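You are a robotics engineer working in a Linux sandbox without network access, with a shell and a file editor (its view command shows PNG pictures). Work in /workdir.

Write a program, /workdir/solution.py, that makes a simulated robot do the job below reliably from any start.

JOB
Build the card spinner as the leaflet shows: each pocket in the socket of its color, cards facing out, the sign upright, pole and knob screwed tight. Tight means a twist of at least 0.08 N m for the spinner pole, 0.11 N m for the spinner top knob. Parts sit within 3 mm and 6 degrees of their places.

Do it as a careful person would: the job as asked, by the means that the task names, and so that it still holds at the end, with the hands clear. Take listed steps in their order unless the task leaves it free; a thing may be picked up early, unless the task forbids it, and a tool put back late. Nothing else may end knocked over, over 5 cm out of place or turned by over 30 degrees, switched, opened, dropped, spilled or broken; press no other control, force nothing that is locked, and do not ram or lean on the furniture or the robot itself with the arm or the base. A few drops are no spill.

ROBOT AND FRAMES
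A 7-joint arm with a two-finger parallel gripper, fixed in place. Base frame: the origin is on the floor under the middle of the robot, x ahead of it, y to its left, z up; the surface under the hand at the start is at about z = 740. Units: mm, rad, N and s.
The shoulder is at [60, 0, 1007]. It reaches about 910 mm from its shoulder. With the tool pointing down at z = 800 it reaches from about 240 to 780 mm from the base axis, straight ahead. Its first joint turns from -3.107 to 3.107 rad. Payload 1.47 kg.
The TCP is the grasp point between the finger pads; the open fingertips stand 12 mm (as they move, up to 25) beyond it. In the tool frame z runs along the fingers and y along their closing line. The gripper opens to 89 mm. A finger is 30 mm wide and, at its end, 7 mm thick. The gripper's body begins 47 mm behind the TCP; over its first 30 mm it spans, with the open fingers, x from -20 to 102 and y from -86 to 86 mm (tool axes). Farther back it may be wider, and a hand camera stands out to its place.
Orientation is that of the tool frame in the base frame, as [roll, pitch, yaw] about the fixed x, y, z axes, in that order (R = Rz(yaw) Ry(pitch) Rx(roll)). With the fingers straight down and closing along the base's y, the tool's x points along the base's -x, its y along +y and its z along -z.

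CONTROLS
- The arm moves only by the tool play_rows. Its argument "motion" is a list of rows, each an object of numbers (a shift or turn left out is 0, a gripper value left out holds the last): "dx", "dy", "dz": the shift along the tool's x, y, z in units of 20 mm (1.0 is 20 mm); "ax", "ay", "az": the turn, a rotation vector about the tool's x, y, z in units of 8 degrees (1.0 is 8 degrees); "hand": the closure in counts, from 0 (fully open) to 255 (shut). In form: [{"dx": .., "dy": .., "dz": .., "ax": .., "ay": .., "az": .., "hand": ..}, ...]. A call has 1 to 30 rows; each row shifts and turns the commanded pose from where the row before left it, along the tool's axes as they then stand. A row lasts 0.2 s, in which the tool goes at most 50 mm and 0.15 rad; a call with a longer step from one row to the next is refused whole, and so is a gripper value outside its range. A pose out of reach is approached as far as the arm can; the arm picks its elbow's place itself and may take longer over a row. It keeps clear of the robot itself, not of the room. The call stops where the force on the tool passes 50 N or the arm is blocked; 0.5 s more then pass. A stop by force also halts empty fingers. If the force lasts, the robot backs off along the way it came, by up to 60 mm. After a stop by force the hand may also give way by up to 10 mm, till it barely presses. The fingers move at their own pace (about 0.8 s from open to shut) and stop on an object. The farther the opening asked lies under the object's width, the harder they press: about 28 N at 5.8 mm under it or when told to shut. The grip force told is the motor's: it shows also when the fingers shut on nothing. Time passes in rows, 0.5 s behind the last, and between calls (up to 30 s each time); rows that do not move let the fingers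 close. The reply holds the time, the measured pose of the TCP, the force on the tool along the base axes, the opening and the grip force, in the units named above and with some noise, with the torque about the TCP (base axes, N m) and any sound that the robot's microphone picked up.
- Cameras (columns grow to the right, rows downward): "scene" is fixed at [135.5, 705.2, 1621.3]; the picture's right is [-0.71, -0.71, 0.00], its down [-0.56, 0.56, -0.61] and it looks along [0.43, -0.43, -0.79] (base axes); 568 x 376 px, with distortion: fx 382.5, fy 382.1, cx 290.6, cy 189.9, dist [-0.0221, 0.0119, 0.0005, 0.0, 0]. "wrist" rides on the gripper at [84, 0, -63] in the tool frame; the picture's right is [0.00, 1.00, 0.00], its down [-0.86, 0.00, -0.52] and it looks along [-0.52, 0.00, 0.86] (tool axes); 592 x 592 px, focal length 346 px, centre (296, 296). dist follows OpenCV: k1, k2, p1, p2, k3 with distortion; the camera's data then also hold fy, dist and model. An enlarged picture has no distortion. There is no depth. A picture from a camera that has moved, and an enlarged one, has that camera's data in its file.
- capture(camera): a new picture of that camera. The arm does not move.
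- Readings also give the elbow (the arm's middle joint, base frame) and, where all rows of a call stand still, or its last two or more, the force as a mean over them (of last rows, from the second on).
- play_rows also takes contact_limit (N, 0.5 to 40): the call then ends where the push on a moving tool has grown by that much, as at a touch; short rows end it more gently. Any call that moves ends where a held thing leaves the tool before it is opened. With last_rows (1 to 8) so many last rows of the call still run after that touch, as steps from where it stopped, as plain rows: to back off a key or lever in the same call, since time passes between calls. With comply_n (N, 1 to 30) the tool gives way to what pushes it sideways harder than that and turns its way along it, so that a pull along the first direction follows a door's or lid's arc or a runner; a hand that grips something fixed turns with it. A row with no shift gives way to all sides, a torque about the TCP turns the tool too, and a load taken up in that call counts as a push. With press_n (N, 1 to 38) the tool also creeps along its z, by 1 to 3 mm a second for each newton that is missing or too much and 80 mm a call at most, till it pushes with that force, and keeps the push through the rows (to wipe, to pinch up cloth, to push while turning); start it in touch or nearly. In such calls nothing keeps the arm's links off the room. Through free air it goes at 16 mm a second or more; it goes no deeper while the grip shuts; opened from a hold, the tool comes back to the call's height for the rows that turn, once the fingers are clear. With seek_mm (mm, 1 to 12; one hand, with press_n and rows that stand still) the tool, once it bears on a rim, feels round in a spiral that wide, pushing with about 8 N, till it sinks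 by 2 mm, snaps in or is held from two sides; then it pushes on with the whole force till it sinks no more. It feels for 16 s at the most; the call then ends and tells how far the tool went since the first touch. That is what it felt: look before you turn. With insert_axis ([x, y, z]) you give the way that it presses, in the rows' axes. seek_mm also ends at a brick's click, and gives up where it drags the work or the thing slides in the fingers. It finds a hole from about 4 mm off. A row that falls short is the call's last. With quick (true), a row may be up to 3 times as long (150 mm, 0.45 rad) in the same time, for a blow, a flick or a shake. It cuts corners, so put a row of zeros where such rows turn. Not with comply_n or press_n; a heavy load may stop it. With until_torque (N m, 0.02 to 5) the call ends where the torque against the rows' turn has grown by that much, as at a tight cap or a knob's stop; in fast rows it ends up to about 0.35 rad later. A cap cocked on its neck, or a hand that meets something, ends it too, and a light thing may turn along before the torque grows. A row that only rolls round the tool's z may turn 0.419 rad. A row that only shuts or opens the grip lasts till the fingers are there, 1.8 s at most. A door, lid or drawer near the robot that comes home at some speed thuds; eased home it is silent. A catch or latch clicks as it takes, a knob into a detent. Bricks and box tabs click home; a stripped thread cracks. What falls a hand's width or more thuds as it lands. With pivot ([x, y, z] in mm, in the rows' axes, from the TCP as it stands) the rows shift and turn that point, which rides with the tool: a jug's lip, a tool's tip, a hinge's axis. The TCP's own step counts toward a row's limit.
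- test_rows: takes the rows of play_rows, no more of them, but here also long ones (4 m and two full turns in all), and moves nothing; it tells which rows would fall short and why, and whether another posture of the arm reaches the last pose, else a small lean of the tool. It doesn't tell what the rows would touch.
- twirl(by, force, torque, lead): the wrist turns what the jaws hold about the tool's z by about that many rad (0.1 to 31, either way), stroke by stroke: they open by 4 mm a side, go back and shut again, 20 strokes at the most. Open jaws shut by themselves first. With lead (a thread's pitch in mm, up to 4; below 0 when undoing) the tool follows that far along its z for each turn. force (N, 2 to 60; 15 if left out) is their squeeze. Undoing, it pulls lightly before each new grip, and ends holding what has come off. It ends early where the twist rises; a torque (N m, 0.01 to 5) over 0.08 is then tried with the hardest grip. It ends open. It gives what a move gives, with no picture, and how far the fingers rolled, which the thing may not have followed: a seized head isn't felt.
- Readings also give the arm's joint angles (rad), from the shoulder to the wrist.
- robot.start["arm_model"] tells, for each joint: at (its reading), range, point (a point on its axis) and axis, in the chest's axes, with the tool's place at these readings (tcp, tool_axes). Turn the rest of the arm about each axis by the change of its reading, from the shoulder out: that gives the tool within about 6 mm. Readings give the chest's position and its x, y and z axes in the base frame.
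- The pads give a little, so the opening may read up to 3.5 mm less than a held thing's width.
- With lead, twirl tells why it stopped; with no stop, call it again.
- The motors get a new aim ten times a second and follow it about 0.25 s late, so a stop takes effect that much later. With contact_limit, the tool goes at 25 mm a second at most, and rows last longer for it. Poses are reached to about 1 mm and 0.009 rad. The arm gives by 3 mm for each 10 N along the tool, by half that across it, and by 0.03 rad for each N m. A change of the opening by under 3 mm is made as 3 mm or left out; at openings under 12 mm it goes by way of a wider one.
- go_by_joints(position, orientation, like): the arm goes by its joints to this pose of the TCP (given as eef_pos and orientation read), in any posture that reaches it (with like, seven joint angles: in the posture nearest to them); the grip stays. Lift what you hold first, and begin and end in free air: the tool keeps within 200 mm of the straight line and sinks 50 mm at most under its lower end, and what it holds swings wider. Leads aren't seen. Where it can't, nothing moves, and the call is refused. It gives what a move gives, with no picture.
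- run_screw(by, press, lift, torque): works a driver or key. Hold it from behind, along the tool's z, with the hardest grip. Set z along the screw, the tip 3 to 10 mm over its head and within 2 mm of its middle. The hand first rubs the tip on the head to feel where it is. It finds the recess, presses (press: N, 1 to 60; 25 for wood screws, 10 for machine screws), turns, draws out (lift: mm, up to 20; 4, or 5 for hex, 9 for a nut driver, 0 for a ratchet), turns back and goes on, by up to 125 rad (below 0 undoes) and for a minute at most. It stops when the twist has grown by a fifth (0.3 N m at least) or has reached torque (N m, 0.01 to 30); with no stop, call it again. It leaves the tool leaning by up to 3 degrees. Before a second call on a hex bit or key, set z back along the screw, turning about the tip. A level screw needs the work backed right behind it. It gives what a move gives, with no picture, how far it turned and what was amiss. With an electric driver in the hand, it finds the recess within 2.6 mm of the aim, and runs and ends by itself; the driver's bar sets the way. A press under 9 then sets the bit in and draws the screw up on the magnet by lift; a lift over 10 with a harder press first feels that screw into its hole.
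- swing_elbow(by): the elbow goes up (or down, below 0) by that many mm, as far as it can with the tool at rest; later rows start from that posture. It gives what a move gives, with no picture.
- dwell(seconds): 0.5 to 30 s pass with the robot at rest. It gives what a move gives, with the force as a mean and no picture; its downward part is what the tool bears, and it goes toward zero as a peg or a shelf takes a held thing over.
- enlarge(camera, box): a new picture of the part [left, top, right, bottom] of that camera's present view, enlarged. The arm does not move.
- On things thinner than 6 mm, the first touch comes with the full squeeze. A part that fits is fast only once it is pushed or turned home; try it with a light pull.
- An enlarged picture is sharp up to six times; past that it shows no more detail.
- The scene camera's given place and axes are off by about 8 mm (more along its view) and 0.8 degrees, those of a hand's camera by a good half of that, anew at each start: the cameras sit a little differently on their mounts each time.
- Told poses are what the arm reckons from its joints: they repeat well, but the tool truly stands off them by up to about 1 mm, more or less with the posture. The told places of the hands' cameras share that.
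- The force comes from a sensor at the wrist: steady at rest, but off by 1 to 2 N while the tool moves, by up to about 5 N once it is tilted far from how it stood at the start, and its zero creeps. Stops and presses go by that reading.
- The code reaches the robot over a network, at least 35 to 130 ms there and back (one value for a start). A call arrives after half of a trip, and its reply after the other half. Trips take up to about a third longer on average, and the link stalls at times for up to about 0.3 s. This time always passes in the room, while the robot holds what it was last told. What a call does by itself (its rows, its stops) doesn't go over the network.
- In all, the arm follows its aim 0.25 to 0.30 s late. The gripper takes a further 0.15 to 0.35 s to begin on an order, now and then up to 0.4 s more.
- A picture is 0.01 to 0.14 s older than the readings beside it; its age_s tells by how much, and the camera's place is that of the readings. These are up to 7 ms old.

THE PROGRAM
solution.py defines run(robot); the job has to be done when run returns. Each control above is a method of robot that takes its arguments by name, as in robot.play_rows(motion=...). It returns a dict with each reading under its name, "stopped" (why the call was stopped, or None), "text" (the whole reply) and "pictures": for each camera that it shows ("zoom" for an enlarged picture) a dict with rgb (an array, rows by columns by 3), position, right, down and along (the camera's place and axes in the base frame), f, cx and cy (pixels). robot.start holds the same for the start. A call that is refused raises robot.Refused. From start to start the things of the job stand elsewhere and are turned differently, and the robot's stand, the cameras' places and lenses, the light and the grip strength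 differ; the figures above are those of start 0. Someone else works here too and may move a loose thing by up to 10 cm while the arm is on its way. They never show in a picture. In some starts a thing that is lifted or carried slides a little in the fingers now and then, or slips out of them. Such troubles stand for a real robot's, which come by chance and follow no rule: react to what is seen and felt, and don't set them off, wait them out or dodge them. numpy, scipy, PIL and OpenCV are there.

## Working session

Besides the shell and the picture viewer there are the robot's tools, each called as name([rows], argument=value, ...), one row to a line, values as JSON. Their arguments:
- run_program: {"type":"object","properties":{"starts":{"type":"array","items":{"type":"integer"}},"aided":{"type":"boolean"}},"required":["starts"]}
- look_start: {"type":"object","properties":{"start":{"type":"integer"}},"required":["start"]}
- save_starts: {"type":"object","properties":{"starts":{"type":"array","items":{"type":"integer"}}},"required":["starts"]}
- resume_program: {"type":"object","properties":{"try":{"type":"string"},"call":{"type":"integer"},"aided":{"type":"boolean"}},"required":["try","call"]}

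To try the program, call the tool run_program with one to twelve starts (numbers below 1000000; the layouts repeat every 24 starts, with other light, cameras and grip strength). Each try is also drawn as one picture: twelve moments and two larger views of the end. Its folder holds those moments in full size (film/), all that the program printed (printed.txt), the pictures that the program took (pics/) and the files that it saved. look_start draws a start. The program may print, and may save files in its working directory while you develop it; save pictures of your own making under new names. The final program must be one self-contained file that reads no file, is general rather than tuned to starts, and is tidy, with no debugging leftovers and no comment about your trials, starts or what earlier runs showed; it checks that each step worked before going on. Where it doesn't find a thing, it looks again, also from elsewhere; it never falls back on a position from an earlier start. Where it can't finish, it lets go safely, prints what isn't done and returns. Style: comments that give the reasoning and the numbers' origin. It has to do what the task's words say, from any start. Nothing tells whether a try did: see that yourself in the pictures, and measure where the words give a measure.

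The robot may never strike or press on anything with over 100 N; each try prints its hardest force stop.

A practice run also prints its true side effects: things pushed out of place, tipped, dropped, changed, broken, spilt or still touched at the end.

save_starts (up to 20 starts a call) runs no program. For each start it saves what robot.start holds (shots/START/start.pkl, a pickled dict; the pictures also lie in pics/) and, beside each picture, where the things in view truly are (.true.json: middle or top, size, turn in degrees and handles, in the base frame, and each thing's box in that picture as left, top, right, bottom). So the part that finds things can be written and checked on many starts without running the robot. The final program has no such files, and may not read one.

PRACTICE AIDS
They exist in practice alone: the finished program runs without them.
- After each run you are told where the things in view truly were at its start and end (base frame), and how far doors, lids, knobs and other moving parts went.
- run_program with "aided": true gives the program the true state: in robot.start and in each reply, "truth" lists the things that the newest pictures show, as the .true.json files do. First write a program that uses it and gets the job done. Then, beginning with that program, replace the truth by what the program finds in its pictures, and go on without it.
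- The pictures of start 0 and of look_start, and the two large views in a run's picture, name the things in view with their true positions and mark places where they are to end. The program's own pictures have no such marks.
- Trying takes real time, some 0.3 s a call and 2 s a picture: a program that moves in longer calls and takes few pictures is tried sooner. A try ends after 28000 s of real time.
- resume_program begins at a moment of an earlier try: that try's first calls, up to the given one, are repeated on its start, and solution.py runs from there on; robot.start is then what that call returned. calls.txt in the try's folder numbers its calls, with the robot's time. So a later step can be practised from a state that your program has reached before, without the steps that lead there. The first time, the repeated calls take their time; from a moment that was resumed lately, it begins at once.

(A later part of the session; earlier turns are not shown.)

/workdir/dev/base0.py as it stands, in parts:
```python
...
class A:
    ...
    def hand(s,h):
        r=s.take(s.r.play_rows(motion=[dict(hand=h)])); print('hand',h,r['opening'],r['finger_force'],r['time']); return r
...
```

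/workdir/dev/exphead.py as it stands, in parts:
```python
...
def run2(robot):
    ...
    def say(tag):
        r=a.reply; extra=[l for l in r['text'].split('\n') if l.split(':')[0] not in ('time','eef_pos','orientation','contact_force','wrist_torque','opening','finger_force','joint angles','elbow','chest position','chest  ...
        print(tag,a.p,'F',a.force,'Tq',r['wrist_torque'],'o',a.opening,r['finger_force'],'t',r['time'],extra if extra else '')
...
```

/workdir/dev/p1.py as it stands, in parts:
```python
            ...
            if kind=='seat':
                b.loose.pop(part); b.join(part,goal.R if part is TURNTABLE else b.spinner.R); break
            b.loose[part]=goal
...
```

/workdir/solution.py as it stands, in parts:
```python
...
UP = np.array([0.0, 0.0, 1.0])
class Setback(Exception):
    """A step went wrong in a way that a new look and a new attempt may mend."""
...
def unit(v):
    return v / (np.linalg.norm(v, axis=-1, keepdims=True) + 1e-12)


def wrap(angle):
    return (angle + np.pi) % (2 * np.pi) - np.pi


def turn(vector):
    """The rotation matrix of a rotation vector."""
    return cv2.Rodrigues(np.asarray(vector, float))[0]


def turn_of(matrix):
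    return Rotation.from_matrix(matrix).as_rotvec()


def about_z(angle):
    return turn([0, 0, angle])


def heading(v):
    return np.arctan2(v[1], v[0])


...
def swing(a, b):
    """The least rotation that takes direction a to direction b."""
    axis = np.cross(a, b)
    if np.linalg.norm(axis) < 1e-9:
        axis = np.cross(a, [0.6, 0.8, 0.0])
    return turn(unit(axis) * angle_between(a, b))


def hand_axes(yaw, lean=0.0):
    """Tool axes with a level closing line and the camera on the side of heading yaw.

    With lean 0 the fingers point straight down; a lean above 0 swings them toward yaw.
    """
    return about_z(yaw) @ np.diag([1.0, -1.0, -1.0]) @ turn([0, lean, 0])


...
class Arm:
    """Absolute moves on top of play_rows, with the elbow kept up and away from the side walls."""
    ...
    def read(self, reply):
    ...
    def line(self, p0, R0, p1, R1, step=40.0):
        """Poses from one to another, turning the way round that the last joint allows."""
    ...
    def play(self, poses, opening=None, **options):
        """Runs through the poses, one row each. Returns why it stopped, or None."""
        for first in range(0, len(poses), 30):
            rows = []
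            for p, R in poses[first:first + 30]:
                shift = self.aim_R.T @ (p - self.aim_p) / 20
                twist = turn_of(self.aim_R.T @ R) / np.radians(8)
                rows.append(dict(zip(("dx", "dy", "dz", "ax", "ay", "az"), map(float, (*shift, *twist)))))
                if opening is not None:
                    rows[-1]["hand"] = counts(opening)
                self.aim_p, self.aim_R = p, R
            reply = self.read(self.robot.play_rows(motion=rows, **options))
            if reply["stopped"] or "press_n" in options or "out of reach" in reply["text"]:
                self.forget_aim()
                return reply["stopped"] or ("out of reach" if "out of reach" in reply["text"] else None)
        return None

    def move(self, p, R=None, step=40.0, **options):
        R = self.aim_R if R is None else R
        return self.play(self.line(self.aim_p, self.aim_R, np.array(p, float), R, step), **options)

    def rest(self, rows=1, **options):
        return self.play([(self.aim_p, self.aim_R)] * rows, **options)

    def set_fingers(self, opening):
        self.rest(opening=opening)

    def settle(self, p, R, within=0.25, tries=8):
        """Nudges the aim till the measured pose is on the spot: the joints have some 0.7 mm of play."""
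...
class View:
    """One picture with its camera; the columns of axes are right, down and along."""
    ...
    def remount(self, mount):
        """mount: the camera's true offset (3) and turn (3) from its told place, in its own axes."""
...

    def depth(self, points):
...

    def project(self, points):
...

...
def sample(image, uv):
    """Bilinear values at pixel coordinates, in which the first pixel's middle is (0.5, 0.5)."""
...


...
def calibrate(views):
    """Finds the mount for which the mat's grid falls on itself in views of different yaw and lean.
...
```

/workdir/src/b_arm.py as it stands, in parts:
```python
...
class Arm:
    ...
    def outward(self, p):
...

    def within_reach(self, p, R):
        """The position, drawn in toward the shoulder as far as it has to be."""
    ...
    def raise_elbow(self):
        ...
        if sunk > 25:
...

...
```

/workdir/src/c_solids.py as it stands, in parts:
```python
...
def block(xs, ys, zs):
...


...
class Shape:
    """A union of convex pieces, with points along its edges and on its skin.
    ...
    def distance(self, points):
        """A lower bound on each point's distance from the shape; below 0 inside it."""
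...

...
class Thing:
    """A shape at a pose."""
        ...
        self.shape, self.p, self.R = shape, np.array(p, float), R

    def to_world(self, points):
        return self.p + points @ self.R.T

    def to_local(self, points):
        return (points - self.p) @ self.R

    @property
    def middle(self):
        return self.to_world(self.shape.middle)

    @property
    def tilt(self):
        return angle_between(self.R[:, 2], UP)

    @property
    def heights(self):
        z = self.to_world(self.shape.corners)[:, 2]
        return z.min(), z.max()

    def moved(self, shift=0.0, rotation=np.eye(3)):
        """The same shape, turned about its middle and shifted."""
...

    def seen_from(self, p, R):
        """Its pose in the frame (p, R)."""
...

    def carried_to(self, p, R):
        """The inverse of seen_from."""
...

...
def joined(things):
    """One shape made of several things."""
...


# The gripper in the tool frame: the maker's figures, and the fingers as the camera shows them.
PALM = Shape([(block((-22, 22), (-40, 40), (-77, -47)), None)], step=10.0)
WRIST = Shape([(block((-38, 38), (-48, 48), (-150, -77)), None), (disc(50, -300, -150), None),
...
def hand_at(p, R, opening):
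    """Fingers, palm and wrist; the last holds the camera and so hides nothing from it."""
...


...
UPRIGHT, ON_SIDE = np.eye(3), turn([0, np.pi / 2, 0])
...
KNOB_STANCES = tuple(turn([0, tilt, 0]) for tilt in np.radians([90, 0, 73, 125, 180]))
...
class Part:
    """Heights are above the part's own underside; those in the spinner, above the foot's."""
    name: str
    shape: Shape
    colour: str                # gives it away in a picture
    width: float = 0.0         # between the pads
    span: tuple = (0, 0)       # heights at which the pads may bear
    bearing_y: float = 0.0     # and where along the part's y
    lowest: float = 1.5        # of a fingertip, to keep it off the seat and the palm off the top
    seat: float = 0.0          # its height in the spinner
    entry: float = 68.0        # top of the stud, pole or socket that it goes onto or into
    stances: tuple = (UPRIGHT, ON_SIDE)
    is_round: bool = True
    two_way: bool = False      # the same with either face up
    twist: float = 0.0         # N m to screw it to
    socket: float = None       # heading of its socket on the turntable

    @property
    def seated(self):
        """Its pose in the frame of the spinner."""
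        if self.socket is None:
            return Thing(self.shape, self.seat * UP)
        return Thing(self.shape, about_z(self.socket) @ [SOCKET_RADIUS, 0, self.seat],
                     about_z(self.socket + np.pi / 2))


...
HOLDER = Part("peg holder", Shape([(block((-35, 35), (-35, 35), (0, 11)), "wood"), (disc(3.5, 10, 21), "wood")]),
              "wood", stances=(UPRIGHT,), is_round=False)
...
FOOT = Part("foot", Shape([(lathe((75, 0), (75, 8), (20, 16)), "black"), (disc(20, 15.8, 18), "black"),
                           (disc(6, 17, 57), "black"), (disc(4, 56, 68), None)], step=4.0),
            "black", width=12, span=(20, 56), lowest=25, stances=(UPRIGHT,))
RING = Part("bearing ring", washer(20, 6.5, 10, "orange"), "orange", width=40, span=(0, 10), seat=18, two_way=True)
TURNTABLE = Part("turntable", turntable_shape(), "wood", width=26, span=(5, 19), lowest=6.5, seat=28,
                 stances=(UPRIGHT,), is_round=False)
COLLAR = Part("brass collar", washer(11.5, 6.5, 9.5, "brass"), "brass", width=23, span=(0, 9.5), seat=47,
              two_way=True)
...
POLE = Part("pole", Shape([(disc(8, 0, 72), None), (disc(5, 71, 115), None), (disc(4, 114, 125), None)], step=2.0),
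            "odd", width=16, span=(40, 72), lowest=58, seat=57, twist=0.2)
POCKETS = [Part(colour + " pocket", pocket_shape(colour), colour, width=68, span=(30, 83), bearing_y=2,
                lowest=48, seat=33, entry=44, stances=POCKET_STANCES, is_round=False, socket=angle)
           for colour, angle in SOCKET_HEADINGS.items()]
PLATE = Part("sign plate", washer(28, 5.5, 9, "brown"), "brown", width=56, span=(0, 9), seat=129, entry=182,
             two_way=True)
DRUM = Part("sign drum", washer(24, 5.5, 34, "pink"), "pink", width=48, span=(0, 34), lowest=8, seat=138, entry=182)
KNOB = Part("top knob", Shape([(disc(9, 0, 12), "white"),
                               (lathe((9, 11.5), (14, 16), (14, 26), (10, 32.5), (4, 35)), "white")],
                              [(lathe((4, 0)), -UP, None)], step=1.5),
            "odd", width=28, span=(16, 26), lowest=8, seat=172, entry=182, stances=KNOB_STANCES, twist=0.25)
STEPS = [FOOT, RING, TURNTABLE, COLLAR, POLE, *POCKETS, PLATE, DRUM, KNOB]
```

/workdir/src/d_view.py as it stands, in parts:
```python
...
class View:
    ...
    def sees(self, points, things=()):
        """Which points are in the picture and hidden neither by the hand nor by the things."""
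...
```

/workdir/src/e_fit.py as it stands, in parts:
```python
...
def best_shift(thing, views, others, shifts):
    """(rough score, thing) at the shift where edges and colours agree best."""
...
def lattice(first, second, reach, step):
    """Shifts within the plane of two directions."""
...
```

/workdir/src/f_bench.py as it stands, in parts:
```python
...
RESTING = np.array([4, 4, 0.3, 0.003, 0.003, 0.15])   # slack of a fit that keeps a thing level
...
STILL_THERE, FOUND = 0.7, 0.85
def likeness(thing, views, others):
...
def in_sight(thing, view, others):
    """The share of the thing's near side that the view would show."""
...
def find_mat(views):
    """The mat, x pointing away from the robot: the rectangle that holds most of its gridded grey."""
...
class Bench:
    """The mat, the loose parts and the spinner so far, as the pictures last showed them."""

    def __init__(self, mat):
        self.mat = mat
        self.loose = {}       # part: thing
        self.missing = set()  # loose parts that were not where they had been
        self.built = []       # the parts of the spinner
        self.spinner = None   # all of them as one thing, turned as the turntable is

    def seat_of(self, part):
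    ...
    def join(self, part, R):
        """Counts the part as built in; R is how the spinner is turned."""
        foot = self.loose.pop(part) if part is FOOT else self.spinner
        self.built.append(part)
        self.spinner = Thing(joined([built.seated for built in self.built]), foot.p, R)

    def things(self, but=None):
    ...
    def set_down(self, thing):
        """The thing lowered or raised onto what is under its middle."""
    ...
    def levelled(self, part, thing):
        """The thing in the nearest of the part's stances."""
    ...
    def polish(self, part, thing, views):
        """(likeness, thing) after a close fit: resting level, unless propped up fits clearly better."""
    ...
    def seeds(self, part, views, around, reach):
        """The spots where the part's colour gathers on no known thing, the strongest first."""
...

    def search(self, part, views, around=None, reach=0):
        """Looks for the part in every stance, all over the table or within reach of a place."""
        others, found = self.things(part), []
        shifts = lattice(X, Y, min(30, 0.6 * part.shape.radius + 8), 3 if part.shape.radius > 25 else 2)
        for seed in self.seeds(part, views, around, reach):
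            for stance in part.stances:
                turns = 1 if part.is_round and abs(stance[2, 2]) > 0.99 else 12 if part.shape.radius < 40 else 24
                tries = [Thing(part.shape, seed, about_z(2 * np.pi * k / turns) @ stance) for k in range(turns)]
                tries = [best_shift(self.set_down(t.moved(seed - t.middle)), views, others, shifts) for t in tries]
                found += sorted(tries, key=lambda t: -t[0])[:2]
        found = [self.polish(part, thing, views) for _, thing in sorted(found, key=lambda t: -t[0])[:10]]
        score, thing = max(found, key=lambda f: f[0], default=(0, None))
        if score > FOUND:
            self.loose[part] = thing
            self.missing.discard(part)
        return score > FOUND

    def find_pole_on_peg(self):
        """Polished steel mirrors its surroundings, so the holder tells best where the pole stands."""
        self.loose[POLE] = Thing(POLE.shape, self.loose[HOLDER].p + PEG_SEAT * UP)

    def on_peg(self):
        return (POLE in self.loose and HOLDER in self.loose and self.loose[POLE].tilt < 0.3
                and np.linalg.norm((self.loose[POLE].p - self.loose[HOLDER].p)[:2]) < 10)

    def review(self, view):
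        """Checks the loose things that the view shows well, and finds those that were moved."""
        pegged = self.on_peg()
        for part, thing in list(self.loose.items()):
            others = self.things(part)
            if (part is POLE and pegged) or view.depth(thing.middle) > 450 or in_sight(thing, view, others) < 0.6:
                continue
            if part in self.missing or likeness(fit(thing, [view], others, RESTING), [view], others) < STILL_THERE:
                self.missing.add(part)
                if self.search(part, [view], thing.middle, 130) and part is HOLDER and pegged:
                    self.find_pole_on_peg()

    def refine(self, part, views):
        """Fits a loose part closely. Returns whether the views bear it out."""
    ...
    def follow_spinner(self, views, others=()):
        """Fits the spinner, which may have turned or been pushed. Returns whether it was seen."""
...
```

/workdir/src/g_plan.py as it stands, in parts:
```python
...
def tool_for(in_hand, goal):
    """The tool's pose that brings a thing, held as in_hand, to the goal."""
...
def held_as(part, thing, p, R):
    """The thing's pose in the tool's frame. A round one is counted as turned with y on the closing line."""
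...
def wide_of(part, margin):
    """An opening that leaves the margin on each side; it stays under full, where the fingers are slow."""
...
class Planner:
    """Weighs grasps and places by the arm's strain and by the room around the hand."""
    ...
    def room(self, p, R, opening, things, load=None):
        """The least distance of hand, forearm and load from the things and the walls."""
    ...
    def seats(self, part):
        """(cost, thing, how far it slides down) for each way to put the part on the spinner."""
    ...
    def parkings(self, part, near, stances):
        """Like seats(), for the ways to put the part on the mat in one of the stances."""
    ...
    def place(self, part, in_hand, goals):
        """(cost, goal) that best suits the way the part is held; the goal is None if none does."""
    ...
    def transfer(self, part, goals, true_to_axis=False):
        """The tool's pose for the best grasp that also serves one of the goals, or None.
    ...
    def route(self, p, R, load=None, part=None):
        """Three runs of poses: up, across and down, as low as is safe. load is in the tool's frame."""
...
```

```bash
cd /workdir && python3 - <<'EOF'
s=open('src/f_bench.py').read()
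old=s[s.index("    def search(self"):s.index("    def find_pole_on_peg")]
new='''    def search(self, part, views, around=None, reach=0):
        """(likeness, thing) for each likely spot, the best first; all over the table or around a place."""
        others, rough, found = self.things(part), [], []
        shifts = lattice(X, Y, min(30, 0.6 * part.shape.radius + 8), 3 if part.shape.radius > 25 else 2)
        for seed, stance in itertools.product(self.seeds(part, views, around, reach), part.stances):
            turns = 1 if part.is_round and abs(stance[2, 2]) > 0.99 else 24 if part.shape.radius > 40 else 12
            tries = [Thing(part.shape, seed, about_z(2 * np.pi * k / turns) @ stance) for k in range(turns)]
            tries = [best_shift(self.set_down(t.moved(seed - t.middle)), views, others, shifts) for t in tries]
            rough += sorted(tries, key=lambda t: -t[0])[:2]
        close = [self.polish(part, thing, views) for _, thing in sorted(rough, key=lambda t: -t[0])[:10]]
        for score, thing in sorted(close, key=lambda c: -c[0]):
            if all(np.linalg.norm(thing.middle - better.middle) > 30 for _, better in found):
                found.append((score, thing))
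        return found

    def locate(self, part, views, around=None, reach=0):
        """Searches for the part and notes where it is. Returns whether it was found."""
        for score, thing in self.search(part, views, around, reach)[:1]:
            if score > FOUND:
                pegged = part is HOLDER and (self.on_peg() or POLE not in [*self.loose, *self.built])
                self.loose[part] = thing
                self.missing.discard(part)
                if pegged:
                    self.find_pole_on_peg()
                return True
        return False

'''
s=s.replace(old,new)
s=s.replace('''                if self.search(part, [view], thing.middle, 130) and part is HOLDER and pegged:
                    self.find_pole_on_peg()
''','''                self.locate(part, [view], thing.middle, 130)
''')
open('src/f_bench.py','w').write(s)
s=open('src/c_solids.py').read()
s=s.replace("    twist: float = 0.0 ","    thread: float = 0.0        # how far it has to be screwed down from its first touch\n    twist: float = 0.0 ")
s=s.replace("seat=57, twist=0.2","seat=57, thread=3.5, twist=0.2").replace("stances=KNOB_STANCES, twist=0.25","stances=KNOB_STANCES,\n            thread=8, twist=0.25")
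open('src/c_solids.py','w').write(s)
EOF
cat > src/h_job.py <<'EOF'


# ---------------------------------------------------------------- the job

ATTEMPTS = 6
PITCH = 1.25         # of both threads (M8)
FOOT_REACH = 660.0   # farther from the shoulder, the hand can't stand upright over the pole's top


class Builder:
    def __init__(self, robot):
        self.robot, self.arm = robot, Arm(robot)
        self.mount, self.tint = np.zeros(6), None
        self.part = self.in_hand = None  # what the hand holds, and its pose in the tool's frame
        first = self.view_of(robot.start)
        self.bench = Bench(find_mat([first]))
        self.planner = Planner(self.arm, self.bench)
        self.first_view = first

    # ---- looking

    def view_of(self, reply):
        return View(reply["pictures"]["wrist"], hand_at(self.arm.p, self.arm.R, self.arm.opening)[:2], self.mount)

    def look(self):
        self.arm.rest()  # the arm follows late, and a picture may be older than its readings
        view = self.view_of(self.robot.capture(camera="wrist"))
        if self.tint is not None:
            self.judge_grey(view)
        return view

    def judge_grey(self, view):
        """The colour cast stays as it is, but each picture is exposed anew: the mat is the reference."""
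        spots = self.bench.mat.to_world(block(np.arange(-190, 200, 20), np.arange(-390, 400, 20), [0]))
        spots = spots[view.sees(spots, self.bench.things())]
        light = sample(view.log, view.project(spots)[None]) if len(spots) > 20 else view.log
        view.grey = self.tint + np.median(light.mean(-1))

    def overview(self, y):
        """A picture straight down from 390 above the mat, which shows its whole depth."""
        eye = self.bench.mat.to_world(np.array([-80, y, 390]))
        out = self.arm.outward(eye)
        R = hand_axes(out + 0.6 * wrap(heading(self.bench.mat.R[:, 0]) - out), CAMERA_TILT)
        self.travel(eye - R @ CAMERA, R)
        return self.look()

    def overviews(self):
        return [self.overview(y) for y in (-260, 0, 260)]

    def look_around(self, point, turns=(-1.1, 1.1), height=160):
        """Pictures of a place from several sides, with the hand's shadow beside it."""
        views = []
        for yaw in self.arm.outward(point) + np.array(turns):
            R = hand_axes(yaw)
            for rise in range(height, 400, 20):
                p = self.arm.within_reach(point + 50 * R[:, 0] + rise * UP, R)
                if self.planner.room(p, R, self.arm.opening, self.bench.things()) > 25:
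                    self.travel(p, R)
                    views.append(self.look())
                    break
        return views

    def get_bearings(self):
        """Finds the mat and, from its grid, how the camera truly sits; then finds the parts."""
        arm, bench = self.arm, self.bench
        home = bench.mat.to_world(np.array([-130, 0, 300]))
        arm.move(home)
        arm.straighten(home, hand_axes(arm.outward(home), 0.3))
        wide = [self.overview(0)]
        bench.mat = find_mat([self.first_view, *wide])
        wide += [self.overview(-260), self.overview(260)]
        bench.mat = find_mat(wide)
        close = []
        for y in (110, -30, 230):
            spot = bench.mat.to_world(np.array([-50, y, 185]))
            for yaw, lean in ((2, 0), (0, -0.4), (-2, 0), (0, 0.4)):
                self.travel(spot, hand_axes(arm.outward(spot) + yaw, lean))
                close.append(self.look())
            self.mount, height, _, share = calibrate(wide + close)
            if share > 0.65:
                break
        else:
            raise Setback("the camera can't be calibrated on the mat's grid")
        for view in wide:
            view.remount(self.mount)
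        mat = find_mat(wide)
        mat.p[2] = height
        bench.mat = fit(mat, wide, [], np.array([15, 15, 0.01, 1e-5, 1e-5, 0.003]), spreads=(10, 8, 6, 4, 3, 2, 1.5))
        self.tint = np.mean([view.grey - view.grey.mean() for view in wide], 0)
        # The large parts come first, so that they are known to hide the small ones.
        for part in (FOOT, TURNTABLE, *POCKETS, HOLDER, RING, DRUM, PLATE, COLLAR, KNOB):
            if not bench.locate(part, wide):
                bench.missing.add(part)

    def examine(self, part, point):
        """Looks closely at a place and tries the part there in every stance."""
        return self.bench.locate(part, self.look_around(point), point, 60)

    def find(self, part):
        """Looks for a part all over the table, and then from more sides where it may be hidden."""
        bench = self.bench
        last = bench.loose.pop(part, None)
        bench.missing.discard(part)
        for score, thing in bench.search(part, self.overviews())[:3]:
            if score > 0.6 and self.examine(part, thing.middle):
                return True
        for thing in filter(None, (last, bench.spinner)):
            if bench.locate(part, self.look_around(thing.middle, (-2.2, 0, 2.2), 200), thing.middle, 220):
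                return True
        return False

    # ---- moving

    def travel(self, p, R):
        arm = self.arm
        for poses in self.planner.route(p, R, self.in_hand, self.part):
            stopped = arm.play(poses) if poses else None
            self.check_grip()
            if stopped and (stopped != "out of reach" or np.linalg.norm(arm.p - poses[-1][0]) > 10):
                raise Setback("the arm stopped on its way: " + stopped)
        arm.raise_elbow()

    def rise(self, by):
        self.arm.move(self.arm.within_reach(self.arm.aim_p + by * UP, self.arm.aim_R), step=20)

    def lower(self, p, R, beyond=0.0, limit=4):
        """From straight above, feels its way down to a pose. Returns by how much it stays above it."""
        self.arm.move(self.arm.aim_p - (self.arm.p[2] - p[2] + beyond) * UP, step=4, contact_limit=limit)
        return self.arm.p[2] - p[2]

    def poise(self, p, R):
        self.arm.move(p, R, step=15)
        self.arm.settle(p, R)

    # ---- taking

    @property
    def load(self):
        return self.in_hand.carried_to(self.arm.p, self.arm.R)

    def check_grip(self):
        """The pads give, so the opening may read 3.5 under a part's width; much less means empty jaws."""
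        if self.part and self.arm.opening < self.part.width - 6:
            self.bench.loose[self.part] = self.bench.set_down(self.load)
            self.bench.missing.add(self.part)
            self.part = self.in_hand = None
            raise Setback("it slipped out of the fingers")

    def goals(self, part, thing):
        """The lists of goals for a part, from the most useful down: its seat, upright, on its side."""
        if part is FOOT:
            yield [(0, Thing(part.shape, self.site(), about_z(yaw)), 0) for yaw in YAWS], False
            return
        yield self.planner.seats(part), True
        yield self.planner.parkings(part, thing.middle, [UPRIGHT]), False
        yield self.planner.parkings(part, thing.middle, part.lying), False

    def choose_grasp(self, part):
        for goals, is_seat in self.goals(part, self.bench.loose[part]):
            grasp = self.planner.transfer(part, goals, is_seat and part.twist > 0)
            if grasp:
                return grasp
        raise Setback("no grasp is free")

    def approach(self, part):
        """Brings the hand over the part, looking twice on the way since it may be moved meanwhile."""
        arm, bench = self.arm, self.bench
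        views, last = [], None
        for _ in range(10):
            for lost in sorted(bench.missing | {part} - {*bench.loose}, key=lambda lost: lost is part):
                if not self.find(lost) and lost is part:
                    raise Setback("it isn't to be seen")
                last = None
            p, R = self.choose_grasp(part)
            if not last or np.linalg.norm(p - last[0]) > 15 or np.linalg.norm(turn_of(R @ last[1].T)) > 0.3:
                views = []
            if len(views) == 2:
                return p, R
            last = p, R
            self.travel(p + (self.depth_of_grasp(part, p, R) + (45 if views else 140)) * UP, R)
            views.append(self.look())
            before = bench.loose[part]
            bench.review(views[-1])
            if np.linalg.norm(bench.loose[part].middle - before.middle) > 6:
                views = views[-1:]
            if part not in bench.missing and not bench.refine(part, views):
                bench.missing.add(part)
        raise Setback("it doesn't stay in place")

    def depth_of_grasp(self, part, p, R):
        """How far the fingertips go below the part's top."""
        return self.bench.loose[part].heights[1] - hand_at(p, R, part.width)[0].heights[0]

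    def take(self, part):
        arm = self.arm
        if abs(arm.joints[2]) > 0.5:
            self.straighten()
        arm.set_fingers(wide_of(part, 8))
        p, R = self.approach(part)
        self.poise(p + (self.depth_of_grasp(part, p, R) + 5) * UP, R)
        if self.lower(p, R, limit=5) > 2.5:
            raise Setback("the fingers met something on the way down")
        arm.settle(p, R, within=0.4, tries=3)
        arm.set_fingers(0)
        arm.rest(2)
        if abs(arm.opening - part.width + 1) > 4:
            raise Setback("the fingers didn't close on it")
        # Closing has squared the part to the pads and centred it between them.
        held = held_as(part, self.bench.loose.pop(part), arm.p, arm.R)
        closing = held.R[:, 0] if part.socket is not None else unit(Y - held.R[:, 2] * held.R[1, 2])
        held = held.moved(rotation=swing(closing, np.sign(closing[1]) * Y))
        self.part, self.in_hand = part, held.moved(-held.to_world(np.mean(part.span) * UP)[1] * Y)

    def straighten(self):
        """Resets the arm's posture high over the near half of the mat, where nothing is in the way."""
        p = self.bench.mat.to_world(np.array([-60, np.clip(self.bench.mat.to_local(self.arm.p)[1], -150, 150), 300]))
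        R = hand_axes(self.arm.outward(p))
        p = self.arm.within_reach(p, R)
        self.travel(p, R)
        self.arm.straighten(p, R)

    def check_hold(self, view):
        """Fits the part in the hand. It can only slide along the pads and turn about the closing line."""
        arm, expected = self.arm, self.load
        self.check_grip()
        firm = fit(expected, [view], [], np.array([0.4, 0.15, 0.3, 0.002, 0.005, 0.002]), arm.R)
        shifts = lattice(arm.R[:, 0], arm.R[:, 2], 15, 1.5)
        tries = [best_shift(expected.moved(rotation=turn(angle * arm.R[:, 1])), [view], [], shifts)
                 for angle in np.radians(np.arange(-30, 31, 5))]
        tries = [fit(thing, [view], [], np.array([3, 0.15, 3, 0.002, 0.1, 0.002]), arm.R, (5, 4, 3, 2, 2, 1.5, 1, 1))
                 for thing in [expected] + [thing for _, thing in sorted(tries, key=lambda t: -t[0])[:3]]]
        slid = max(tries, key=lambda thing: likeness(thing, [view], []))
        held = slid if likeness(slid, [view], []) > likeness(firm, [view], []) + 0.08 else firm
        self.in_hand = held.seen_from(arm.p, arm.R)
        view.hand = [*view.hand, held]

    # ---- putting

    def release(self):
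        """Opens the hand and draws it up off the part, which is then loose."""
        part, thing = self.part, self.load
        self.part = self.in_hand = None
        self.bench.loose[part] = thing
        self.arm.set_fingers(wide_of(part, 6))
        self.arm.rest()
        self.rise(max(self.depth_of_grasp(part, self.arm.p, self.arm.R), part.entry - part.seat) + 25)

    def put_down(self, goals):
        """Sets the held part on the mat. Returns False if none of the goals suits the hold."""
        part = self.part
        for rise in (40, None):
            goal = self.planner.place(part, self.in_hand, goals)[1]
            if not goal:
                return False
            p, R = tool_for(self.in_hand, goal)
            if rise:
                self.travel(p + rise * UP, R)
                view = self.look()
                self.check_hold(view)
                self.bench.review(view)
        self.travel(p + 20 * UP, R)
        self.poise(p + 8 * UP, R)
        self.lower(p, R, beyond=4, limit=2.5)
        self.check_grip()
        self.release()
        self.bench.loose[part] = self.bench.levelled(part, self.bench.loose[part])
        return True

    def line_up(self, part):
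        """Looks at the hold and the spinner from two heights. Returns the tool's pose for the seat, or None."""
        bench, views = self.bench, []
        slide = part.entry - part.seat
        # The turntable hides the foot unless it is held aside; a pocket first stays above the others.
        for aside, gap in ((80 * (part is TURNTABLE), 55 if part.socket is None else 95), (0, 32), (0, 0)):
            goal = self.planner.place(part, self.in_hand, self.planner.seats(part))[1]
            if not goal or (part.twist and not self.true_to_axis()):
                return None
            p, R = tool_for(self.in_hand, goal)
            if not gap:
                return p, R
            self.travel(p + (slide + gap) * UP - aside * unit(R[:, 0] * [1, 1, 0]), R)
            views.append(self.look())
            self.check_hold(views[-1])
            if in_sight(bench.spinner, views[-1], []) > 0.15 and not bench.follow_spinner(views):
                raise Setback("the spinner isn't where it was")

    def true_to_axis(self):
        """Whether the held part would turn about its own axis as the wrist rolls."""
        ends = self.in_hand.to_world(np.outer([0, self.part.span[1]], UP))
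        return np.linalg.norm(ends[:, :2], axis=1).max() < 2.0

    def insert(self, part):
        """Lowers the part onto its seat, or onto the start of its thread. Returns False if the hold won't do."""
        arm, slide = self.arm, part.entry - part.seat
        for _ in range(3):
            seat = self.line_up(part)
            if not seat:
                return False
            p, R = seat
            self.poise(p + (slide + 6) * UP, R)
            left = self.lower(p, R, beyond=3)
            if left > part.thread + 1.3 and left < slide - 3:
                left = self.lower(p, R, beyond=3, limit=9)
            if part.thread + 1.3 < left < slide + 3:
                arm.rest(3, press_n=8, seek_mm=4, insert_axis=(-arm.R[2]).tolist())
                left = self.lower(p, R, beyond=3)
            self.check_grip()
            if abs(left - part.thread) < 2:
                return True
            self.rise(slide - left + 20)
        raise Setback("it doesn't go in")

    def screw(self, part):
        arm = self.arm
        seat = tool_for(self.in_hand, self.bench.seat_of(part))[0][2]
        for _ in range(5):
            turns = max(arm.p[2] - seat, 0) / PITCH + 1
            reply = arm.do("twirl", by=min(2 * np.pi * turns, 31), force=15, torque=part.twist, lead=PITCH)
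            if "rose to the torque" in reply["text"] or arm.p[2] < seat - 2.5:
                break
        self.in_hand = Thing(part.shape, self.in_hand.p * UP, self.in_hand.R)
        return "rose to the torque" in reply["text"] and abs(arm.p[2] - seat) < 2.5

    def confirm(self, part):
        """Counts the part as built in if the pictures show it on its seat."""
        bench, thing = self.bench, self.bench.loose[part]
        views = [self.look()]
        for again in (True, False):
            seat = bench.seat_of(part)
            if part is TURNTABLE:
                seat = fit(Thing(part.shape, seat.p, about_z(heading(thing.R[:, 0]))), views, [], RESTING)
                bench.spinner = Thing(bench.spinner.shape, bench.spinner.p, seat.R)
            else:
                bench.follow_spinner(views)
            seat, others = bench.seat_of(part), bench.things(part)
            seen = fit(seat, views, others, RESTING / 3)
            if np.linalg.norm(seen.middle - seat.middle) < 3 and likeness(seen, views, others) > (
                    0.5 if part is POLE else STILL_THERE):
                bench.join(part, bench.spinner.R)
                return
            if again:
                views = self.look_around(seat.middle, height=120)
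        bench.missing.add(part)
        raise Setback("it isn't seen on its seat")

    # ---- the steps

    def site(self):
        """The nearest place for the foot that is in reach and leaves room for the turntable."""
        bench, foot = self.bench, self.bench.loose[FOOT]
        spots = foot.p + lattice(X, Y, 200, 5)
        free = np.min([t.shape.distance(t.to_local(spots + 5 * UP)) - (95 if t.heights[1] > foot.p[2] + 22 else 76)
                       for t in bench.things(FOOT)], 0)
        reach = np.linalg.norm((spots - self.arm.shoulder)[:, :2], axis=1)
        on_mat = (abs(bench.mat.to_local(spots)[:, :2]) < [160, 350]).all(1)
        good = (free > 0) & on_mat & (reach > 330) & (reach < FOOT_REACH + 7)
        return spots[np.argmin(np.linalg.norm(spots - foot.p, axis=1) + 1000 * ~good)]

    def set_foot(self):
        """The spinner is built where the foot stands; it is only slid if it has to be."""
        bench = self.bench
        if FOOT not in bench.loose and not self.find(FOOT):
            raise Setback("it isn't to be seen")
        if np.linalg.norm(self.site() - bench.loose[FOOT].p) > 8:
            site = self.site()
            self.take(FOOT)
            self.arm.move(self.arm.aim_p + (site - self.load.p) * [1, 1, 0] + UP, step=5)
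            self.arm.move(self.arm.aim_p - UP)
            self.release()
            if not bench.refine(FOOT, [self.look()]):
                bench.missing.add(FOOT)
                raise Setback("it isn't where it was put")
        bench.join(FOOT, np.eye(3))

    def install(self, part):
        """Takes the part to its seat, by way of the mat as long as it can't be held the right way."""
        if part is FOOT:
            return self.set_foot()
        thing = self.bench.loose.get(part)
        if thing and thing.tilt > 0.05 and not self.examine(part, thing.middle):
            self.bench.missing.add(part)
        for _ in range(5):
            self.take(part)
            if self.insert(part):
                tight = not part.twist or self.screw(part)
                self.release()
                if not tight:
                    raise Setback("it didn't screw tight at its seat")
                return self.confirm(part)
            self.park()
        raise Setback("it can't be held the right way")

    def park(self):
        near = self.load.middle
        if not any(self.put_down(self.planner.parkings(self.part, near, stances))
                   for stances in ([UPRIGHT], self.part.lying)):
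            raise Setback("there is no place to put it down")

    def let_go(self):
        """After a setback: whatever is held goes back on the mat, and the open hand goes up."""
        arm = self.arm
        if self.part:
            try:
                self.park()
            except Setback:
                if self.part:
                    self.lower(arm.p - (self.load.heights[0] - self.bench.mat.p[2]) * UP, arm.R, beyond=10)
                    self.bench.missing.add(self.part)
                    self.release()
        elif arm.reply["finger_force"] > 5:
            arm.set_fingers(min(arm.opening + 16, 85))
        self.rise(max(self.bench.mat.p[2] + 160 - arm.p[2], 30))

    def build(self):
        """Returns the parts that are not in place."""
        self.get_bearings()
        for part in STEPS:
            for _ in range(ATTEMPTS):
                try:
                    self.install(part)
                    break
                except Setback as why:
                    print(f"{part.name}: {why}")
                    self.let_go()
            else:
                break
        self.rise(100)
        return [part for part in STEPS if part not in self.bench.built]


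def run(robot):
    try:
        undone = Builder(robot).build()
    except Setback as why:
        print("Nothing is built:", why)
        return
    print("Not done: " + ", ".join(part.name for part in undone) if undone else "The spinner is built.")
EOF
python3 - <<'EOF'
s=open('/workdir/src/c_solids.py').read()
s=s.replace('''    @property
    def seated(self):''','''    @property
    def lying(self):
        """The stances to lay it down in."""
        return [ON_SIDE, ON_SIDE.T] if self.is_round else self.stances[1:3]

    @property
    def seated(self):''')
s=s.replace('''PALM = Shape(''','''CAMERA, CAMERA_TILT = np.array([84.0, 0.0, -63.0]), 0.54
PALM = Shape(''')
open('/workdir/src/c_solids.py','w').write(s)
s=open('/workdir/src/f_bench.py').read()
s=s.replace('''        foot = self.loose.pop(part) if part is FOOT else self.spinner
        self.built.append(part)
        self.spinner = Thing(joined([built.seated for built in self.built]), foot.p, R)''','''        thing = self.loose.pop(part)
        self.missing.discard(part)
        self.built.append(part)
        self.spinner = Thing(joined([built.seated for built in self.built]), (self.spinner or thing).p, R)''')
open('/workdir/src/f_bench.py','w').write(s)
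s=open('/workdir/dev/p1.py').read().replace("b.loose.pop(part); b.join","b.join")
open('/workdir/dev/p1.py','w').write(s)
EOF
cat > dev/tail.py <<'EOF'


# ================= development logger
import pickle, time as _time, traceback, os, sys
np.set_printoptions(precision=2, suppress=True, linewidth=200)
LOG = []; TRUTH = {}; SNAP = []; _B = []
_NAMES = {FOOT: 'spinner foot', RING: 'bearing ring', TURNTABLE: 'spinner turntable', COLLAR: 'brass collar', POLE: 'spinner pole', PLATE: 'sign plate', DRUM: 'sign drum', KNOB: 'spinner top knob', HOLDER: 'pole peg holder', **{p: p.colour + ' card pocket' for p in POCKETS}}
def _pose(t): return None if t is None else (t.p.copy(), t.R.copy())
def _state():
    if not _B: return None
    b = _B[0]; n = b.bench
    return dict(mount=b.mount, tint=b.tint, part=b.part and b.part.name, in_hand=_pose(b.in_hand), mat=_pose(n.mat), loose={p.name: _pose(t) for p, t in n.loose.items()}, built=[p.name for p in n.built], spinner=_pose(n.spinner), missing=[p.name for p in n.missing])
class _Proxy:
    def __init__(s, r):
        s._r = r; s.start = r.start; s.Refused = r.Refused; s._keep('start', {}, r.start, True)
    def _keep(s, name, kw, reply, full=False):
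        e = dict(reply)
        if e.get('pictures'):
            e['state'] = _state()
            if not full: e['pictures'] = {c: {k: v for k, v in p.items() if k != 'rgb'} for c, p in e['pictures'].items()}
        t = e.get('truth', []); t = t['things'] if isinstance(t, dict) else t
        for x in t:
            o = TRUTH.get(x['name'])
            if o and name == 'capture' and np.linalg.norm(np.subtract(o['centre'], x['centre'])) > 4 and not (_B and _B[0].part and _NAMES[_B[0].part] == x['name']):
                print('      TRUTH moved', x['name'], o['centre'], '->', x['centre'], 'yaw', x['yaw'], 'tilt', x['tilt'])
            TRUTH[x['name']] = dict(x, call=len(LOG))
        if 'eef_pos' in e and name != 'start':
            extra = [l[:170] for l in e['text'].split('\n') if l.split(':')[0] not in ('time', 'eef_pos', 'orientation', 'contact_force', 'wrist_torque', 'opening', 'finger_force', 'joint angles', 'elbow', 'chest position', 'chest axes', "joints allow a turn about the tool's z of", 'mean force') and 'the force on the tool changed' not in l]
            if extra: print('      #%d' % len(LOG), name, e['eef_pos'], 'F', e['contact_force'], 'o', e['opening'], extra)
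        LOG.append((name, kw, e))
    def __getattr__(s, name):
        f = getattr(s._r, name)
        def call(**kw):
            try:
                reply = f(**kw)
            except s.Refused as e:
                print('   REFUSED', name, e); raise
            s._keep(name, kw, reply); return reply
        return call
def _err(part, t):
    x = TRUTH.get(_NAMES[part])
    if x is None or t is None: return ''
    dz = _B[0].bench.mat.p[2] - 749 if _B else 0
    return 'err %s tilt %.0f/%d%s' % ((t.middle - x['centre'] - dz * UP).round(1), np.degrees(t.tilt), x['tilt'], '' if part.is_round else ' yaw %.1f/%d' % (np.degrees(heading(t.R[:, 0])), x['yaw']))
def _hook(cls, name, after, before=None):
    f = getattr(cls, name)
    def g(self, *a, **k):
        pre = before(self, *a, **k) if before else None
        r = f(self, *a, **k)
        try: after(self, r, pre, *a, **k)
        except Exception: traceback.print_exc(file=sys.stdout)
        return r
    setattr(cls, name, g)
def _t(): return '#%d t%.0f' % (len(LOG) - 1, _B[0].arm.reply['time'])
def _nop(*a, **k): pass
_hook(Builder, '__init__', lambda s, *a: _B.append(s))
_hook(Builder, 'install', _nop, lambda s, p: print('==', p.name, _t(), 'cpu %.0f' % _time.process_time()))
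_hook(Builder, 'get_bearings', lambda s, *a: print('mat', s.bench.mat.p, 'true', TRUTH.get('grey project mat', {}).get('centre'), 'mount', s.mount * [1, 1, 1, 57, 57, 57]))
_hook(Builder, 'find', lambda s, r, pre, p: print('  find', p.name, r, _t()))
_hook(Bench, 'search', lambda s, r, pre, p, v, *a: print('  search', p.name, len(v), 'views', ['%.2f' % x[0] for x in r[:3]], _err(p, r[0][1]) if r else '', _t()))
_hook(Bench, 'refine', lambda s, r, pre, p, v: print('  refine', p.name, r, '%.2f' % likeness(s.loose[p], v, s.things(p)), _err(p, s.loose[p]), _t()))
_hook(Bench, 'follow_spinner', lambda s, r, pre, v, *a: print('  spinner', r, '%.2f' % likeness(s.spinner, v, list(s.loose.values())), 'moved', (s.spinner.p - pre.p).round(1)[:2], 'err', (s.spinner.p - TRUTH.get('spinner foot', dict(centre=[0, 0, 0]))['centre']).round(1)[:2], 'yaw %.1f/%s' % (np.degrees(heading(s.spinner.R[:, 0])), TRUTH.get('spinner turntable', {}).get('yaw')), _t()), lambda s, *a: s.spinner)
_hook(Builder, 'take', lambda s, r, pre, p: print('  took', p.name, 'o', s.arm.opening, 'held', s.in_hand.p, 'lean %.0f' % np.degrees(np.arcsin(s.arm.R[2, 0])), 'q', s.arm.joints, _t()))
def _after_hold(s, r, pre, v):
    h = v.hand; v.hand = h[:2]
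    print('  hold %.2f (was %.2f)' % (likeness(s.load, [v], []), likeness(pre.carried_to(s.arm.p, s.arm.R), [v], [])), 'shift', s.in_hand.middle - pre.middle, 'turn %.1f' % np.degrees(turn_of(s.in_hand.R @ pre.R.T)[1]), _err(s.part, s.load), 'o', s.arm.opening, _t()); v.hand = h
_hook(Builder, 'check_hold', _after_hold, lambda s, v: s.in_hand)
_hook(Builder, 'lower', lambda s, r, pre, p, R, **k: print('  lower left %.1f' % r, 'xy', (s.arm.p - p)[:2], 'F', s.arm.force, 'touch' if s.arm.reply['stopped'] else '', _t()))
_hook(Builder, 'confirm', lambda s, r, pre, p: print('  confirmed', p.name, _err(p, s.bench.seat_of(p)), _t()))
_hook(Builder, 'put_down', lambda s, r, pre, g: print('  put down', r, _t()))
_run = run
def run(robot):
    t = _time.time(); c = _time.process_time(); real = sys.stdout; sys.stdout = open('out.txt', 'w', buffering=1)
    try: _run(_Proxy(robot))
    except Exception: traceback.print_exc(file=sys.stdout)
    finally:
        sys.stdout.close(); sys.stdout = real
        pickle.dump(LOG, open('log.pkl', 'wb'))
        lines = open('out.txt').read().strip().split('\n')
        for l in [l for l in lines[:-1] if l[:1].isalpha() and not l.startswith('mat ')][:8] + lines[-1:]: print(l[:120])
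        print('calls', len(LOG), 'real %.0f cpu %.0f' % (_time.time() - t, _time.process_time() - c))
EOF
cat > mk.sh <<'EOF'
#!/bin/bash
cd /workdir; cat src/*.py > solution.py; [ "$1" = final ] || cat dev/tail.py "$@" >> solution.py; python3 -c "exec(compile(open('solution.py').read(),'solution.py','exec'))" && wc -l solution.py
EOF
chmod +x mk.sh; ./mk.sh; git add -A src dev mk.sh >/dev/null 2>&1; git commit -qm "first whole pipeline" 2>&1 | tail -1
```

```text
1722 solution.py
bash: line 739: git: command not found
```

run_program(starts=[48,50,69], aided=true)

```text
start 48: the program ran to its end; ended at 517 s after 358 calls; force stops 0; side effects: none; picture: runs/012_start48/film.png
truly, at the start (base frame, mm): spinner foot middle [612.0, 297.0, 783.0], turned -16.0 degrees; bearing ring middle [467.0, 129.0, 754.0], turned 180.0 degrees; spinner turntable middle [644.0, 594.0, 758.0], turned 9.0 degrees; brass collar middle [572.0, 421.0, 754.0], turned -29.0 degrees; red card pocket middle [672.0, 84.0, 791.0], turned -89.0 degrees; yellow card pocket middle [561.0, 137.0, 791.0], turned -89.0 degrees; green card pocket middle [675.0, -31.0, 791.0], turned -89.0 degrees; blue card pocket middle [563.0, 22.0, 791.0], turned -89.0 degrees; sign plate middle [422.0, 561.0, 753.0], turned -75.0 degrees; sign drum middle [448.0, 319.0, 766.0], turned 66.0 degrees; spinner pole middle [470.0, -40.0, 824.0], turned -89.0 degrees; spinner top knob middle [596.0, -105.0, 763.0], turned -18.0 degrees; pole peg holder middle [470.0, -40.0, 760.0], turned -89.0 degrees
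truly, at the end (base frame, mm): spinner foot middle [612.0, 297.0, 783.0], turned -16.0 degrees; spinner turntable middle [611.0, 297.0, 786.0], turned 56.0 degrees; brass collar middle [572.0, 421.0, 754.0], turned -29.0 degrees; red card pocket middle [672.0, 84.0, 791.0], turned -89.0 degrees; yellow card pocket middle [561.0, 137.0, 791.0], turned -89.0 degrees; green card pocket middle [675.0, -31.0, 791.0], turned -89.0 degrees; blue card pocket middle [563.0, 22.0, 791.0], turned -89.0 degrees; sign plate middle [422.0, 561.0, 753.0], turned -75.0 degrees; sign drum middle [448.0, 319.0, 766.0], turned 66.0 degrees; spinner pole middle [470.0, -40.0, 824.0], turned -89.0 degrees; spinner top knob middle [596.0, -105.0, 763.0], turned -18.0 degrees; grey project mat middle [573.0, 287.0, 744.0], turned -89.0 degrees; card spinner leaflet middle [917.0, 255.0, 873.0], turned -91.0 degrees
search foot 3 views ['1.24', '0.46', '0.35'] err [-2.4 -1.1  0. ] tilt 0/0 #37 t56
brass collar: the fingers didn't close on it
brass collar: it doesn't stay in place
brass collar: the fingers didn't close on it
brass collar: the fingers didn't close on it
brass collar: the fingers didn't close on it
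brass collar: the fingers didn't close on it
Not done: brass collar, pole, yellow pocket, green pocket, blue pocket, red pocket, sign plate, sign drum, top knob
calls 359 real 435 cpu 104

start 50: the program ran to its end; ended at 255 s after 159 calls; force stops 0; side effects: none; picture: runs/012_start50/film.png
truly, at the start (base frame, mm): spinner foot middle [362.0, 349.0, 783.0], turned 138.0 degrees; bearing ring middle [117.0, 452.0, 754.0], turned -137.0 degrees; spinner turntable middle [264.0, 630.0, 758.0], turned 158.0 degrees; brass collar middle [42.0, 576.0, 754.0], turned 139.0 degrees; red card pocket middle [572.0, 307.0, 791.0], turned -44.0 degrees; yellow card pocket middle [456.0, 266.0, 791.0], turned -44.0 degrees; green card pocket middle [655.0, 227.0, 791.0], turned -44.0 degrees; blue card pocket middle [539.0, 186.0, 791.0], turned -44.0 degrees; sign plate middle [187.0, 287.0, 753.0], turned 58.0 degrees; sign drum middle [558.0, 422.0, 766.0], turned -129.0 degrees; spinner pole middle [516.0, 76.0, 824.0], turned -44.0 degrees; spinner top knob middle [443.0, 53.0, 763.0], turned 54.0 degrees; pole peg holder middle [516.0, 76.0, 760.0], turned -44.0 degrees; grey project mat middle [359.0, 381.0, 744.0], turned -44.0 degrees
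truly, at the end (base frame, mm): spinner foot middle [362.0, 349.0, 783.0], turned 138.0 degrees; bearing ring middle [117.0, 452.0, 754.0], turned -137.0 degrees; spinner turntable middle [264.0, 630.0, 758.0], turned 158.0 degrees; brass collar middle [42.0, 576.0, 754.0], turned 139.0 degrees; red card pocket middle [572.0, 307.0, 791.0], turned -44.0 degrees; yellow card pocket middle [456.0, 266.0, 791.0], turned -44.0 degrees; green card pocket middle [655.0, 227.0, 791.0], turned -44.0 degrees; blue card pocket middle [539.0, 186.0, 791.0], turned -44.0 degrees; sign plate middle [187.0, 287.0, 753.0], turned 58.0 degrees; sign drum middle [558.0, 422.0, 766.0], turned -129.0 degrees; spinner pole middle [516.0, 76.0, 824.0], turned -44.0 degrees; spinner top knob middle [443.0, 53.0, 763.0], turned 54.0 degrees; grey project mat middle [359.0, 381.0, 744.0], turned -44.0 degrees
search foot 3 views ['1.27', '0.41', '0.23'] err [-0.8 -0.5  0. ] tilt 0/0 #37 t52
bearing ring: no grasp is free
bearing ring: no grasp is free
bearing ring: no grasp is free
bearing ring: no grasp is free
bearing ring: no grasp is free
bearing ring: no grasp is free
Not done: bearing ring, turntable, brass collar, pole, yellow pocket, green pocket, blue pocket, red pocket, sign plate,
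calls 160 real 190 cpu 52

start 69: the program ran to its end; ended at 1032 s after 685 calls; force stops 0; side effects: none; picture: runs/012_start69/film.png
truly, at the start (base frame, mm): spinner foot middle [749.0, 165.0, 783.0], turned -84.0 degrees; bearing ring middle [449.0, 224.0, 754.0], turned -168.0 degrees; spinner turntable middle [705.0, 382.0, 758.0], turned 115.0 degrees; red card pocket middle [709.0, -46.0, 791.0], turned -90.0 degrees; yellow card pocket middle [599.0, 8.0, 791.0], turned -90.0 degrees; green card pocket middle [710.0, -161.0, 791.0], turned -90.0 degrees; blue card pocket middle [600.0, -107.0, 791.0], turned -90.0 degrees; sign plate middle [529.0, 181.0, 753.0], turned 58.0 degrees; sign drum middle [674.0, 31.0, 766.0], turned 178.0 degrees; spinner pole middle [505.0, -168.0, 824.0], turned -90.0 degrees; spinner top knob middle [652.0, -207.0, 763.0], turned -148.0 degrees; grey project mat middle [612.0, 158.0, 744.0], turned -90.0 degrees; pole peg holder middle [505.0, -168.0, 760.0], turned -90.0 degrees
truly, at the end (base frame, mm): spinner foot middle [718.0, 153.0, 783.0], turned -85.0 degrees; spinner turntable middle [718.0, 153.0, 786.0], turned 156.0 degrees; red card pocket middle [709.0, -46.0, 791.0], turned -90.0 degrees; yellow card pocket middle [599.0, 8.0, 791.0], turned -90.0 degrees; green card pocket middle [710.0, -161.0, 791.0], turned -90.0 degrees; blue card pocket middle [600.0, -107.0, 791.0], turned -90.0 degrees; sign plate middle [529.0, 181.0, 753.0], turned 58.0 degrees; sign drum middle [674.0, 31.0, 766.0], turned 178.0 degrees; spinner pole middle [505.0, -168.0, 824.0], turned -90.0 degrees; spinner top knob middle [652.0, -207.0, 763.0], turned -148.0 degrees; grey project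 mat middle [612.0, 158.0, 744.0], turned -90.0 degrees; card spinner leaflet middle [976.0, 76.0, 873.0], turned -91.0 degrees; pole peg holder middle [505.0, -168.0, 760.0], turned -90.0 degrees
search foot 3 views ['1.30', '0.28'] err [ 1.  -0.9  0.1] tilt 0/0 #37 t56
turntable: it slipped out of the fingers
brass collar: it doesn't stay in place
brass collar: the fingers didn't close on it
brass collar: it doesn't stay in place
brass collar: the fingers didn't close on it
brass collar: the fingers didn't close on it
brass collar: the fingers didn't close on it
Not done: brass collar, pole, yellow pocket, green pocket, blue pocket, red pocket, sign plate, sign drum, top knob
calls 686 real 801 cpu 158
```

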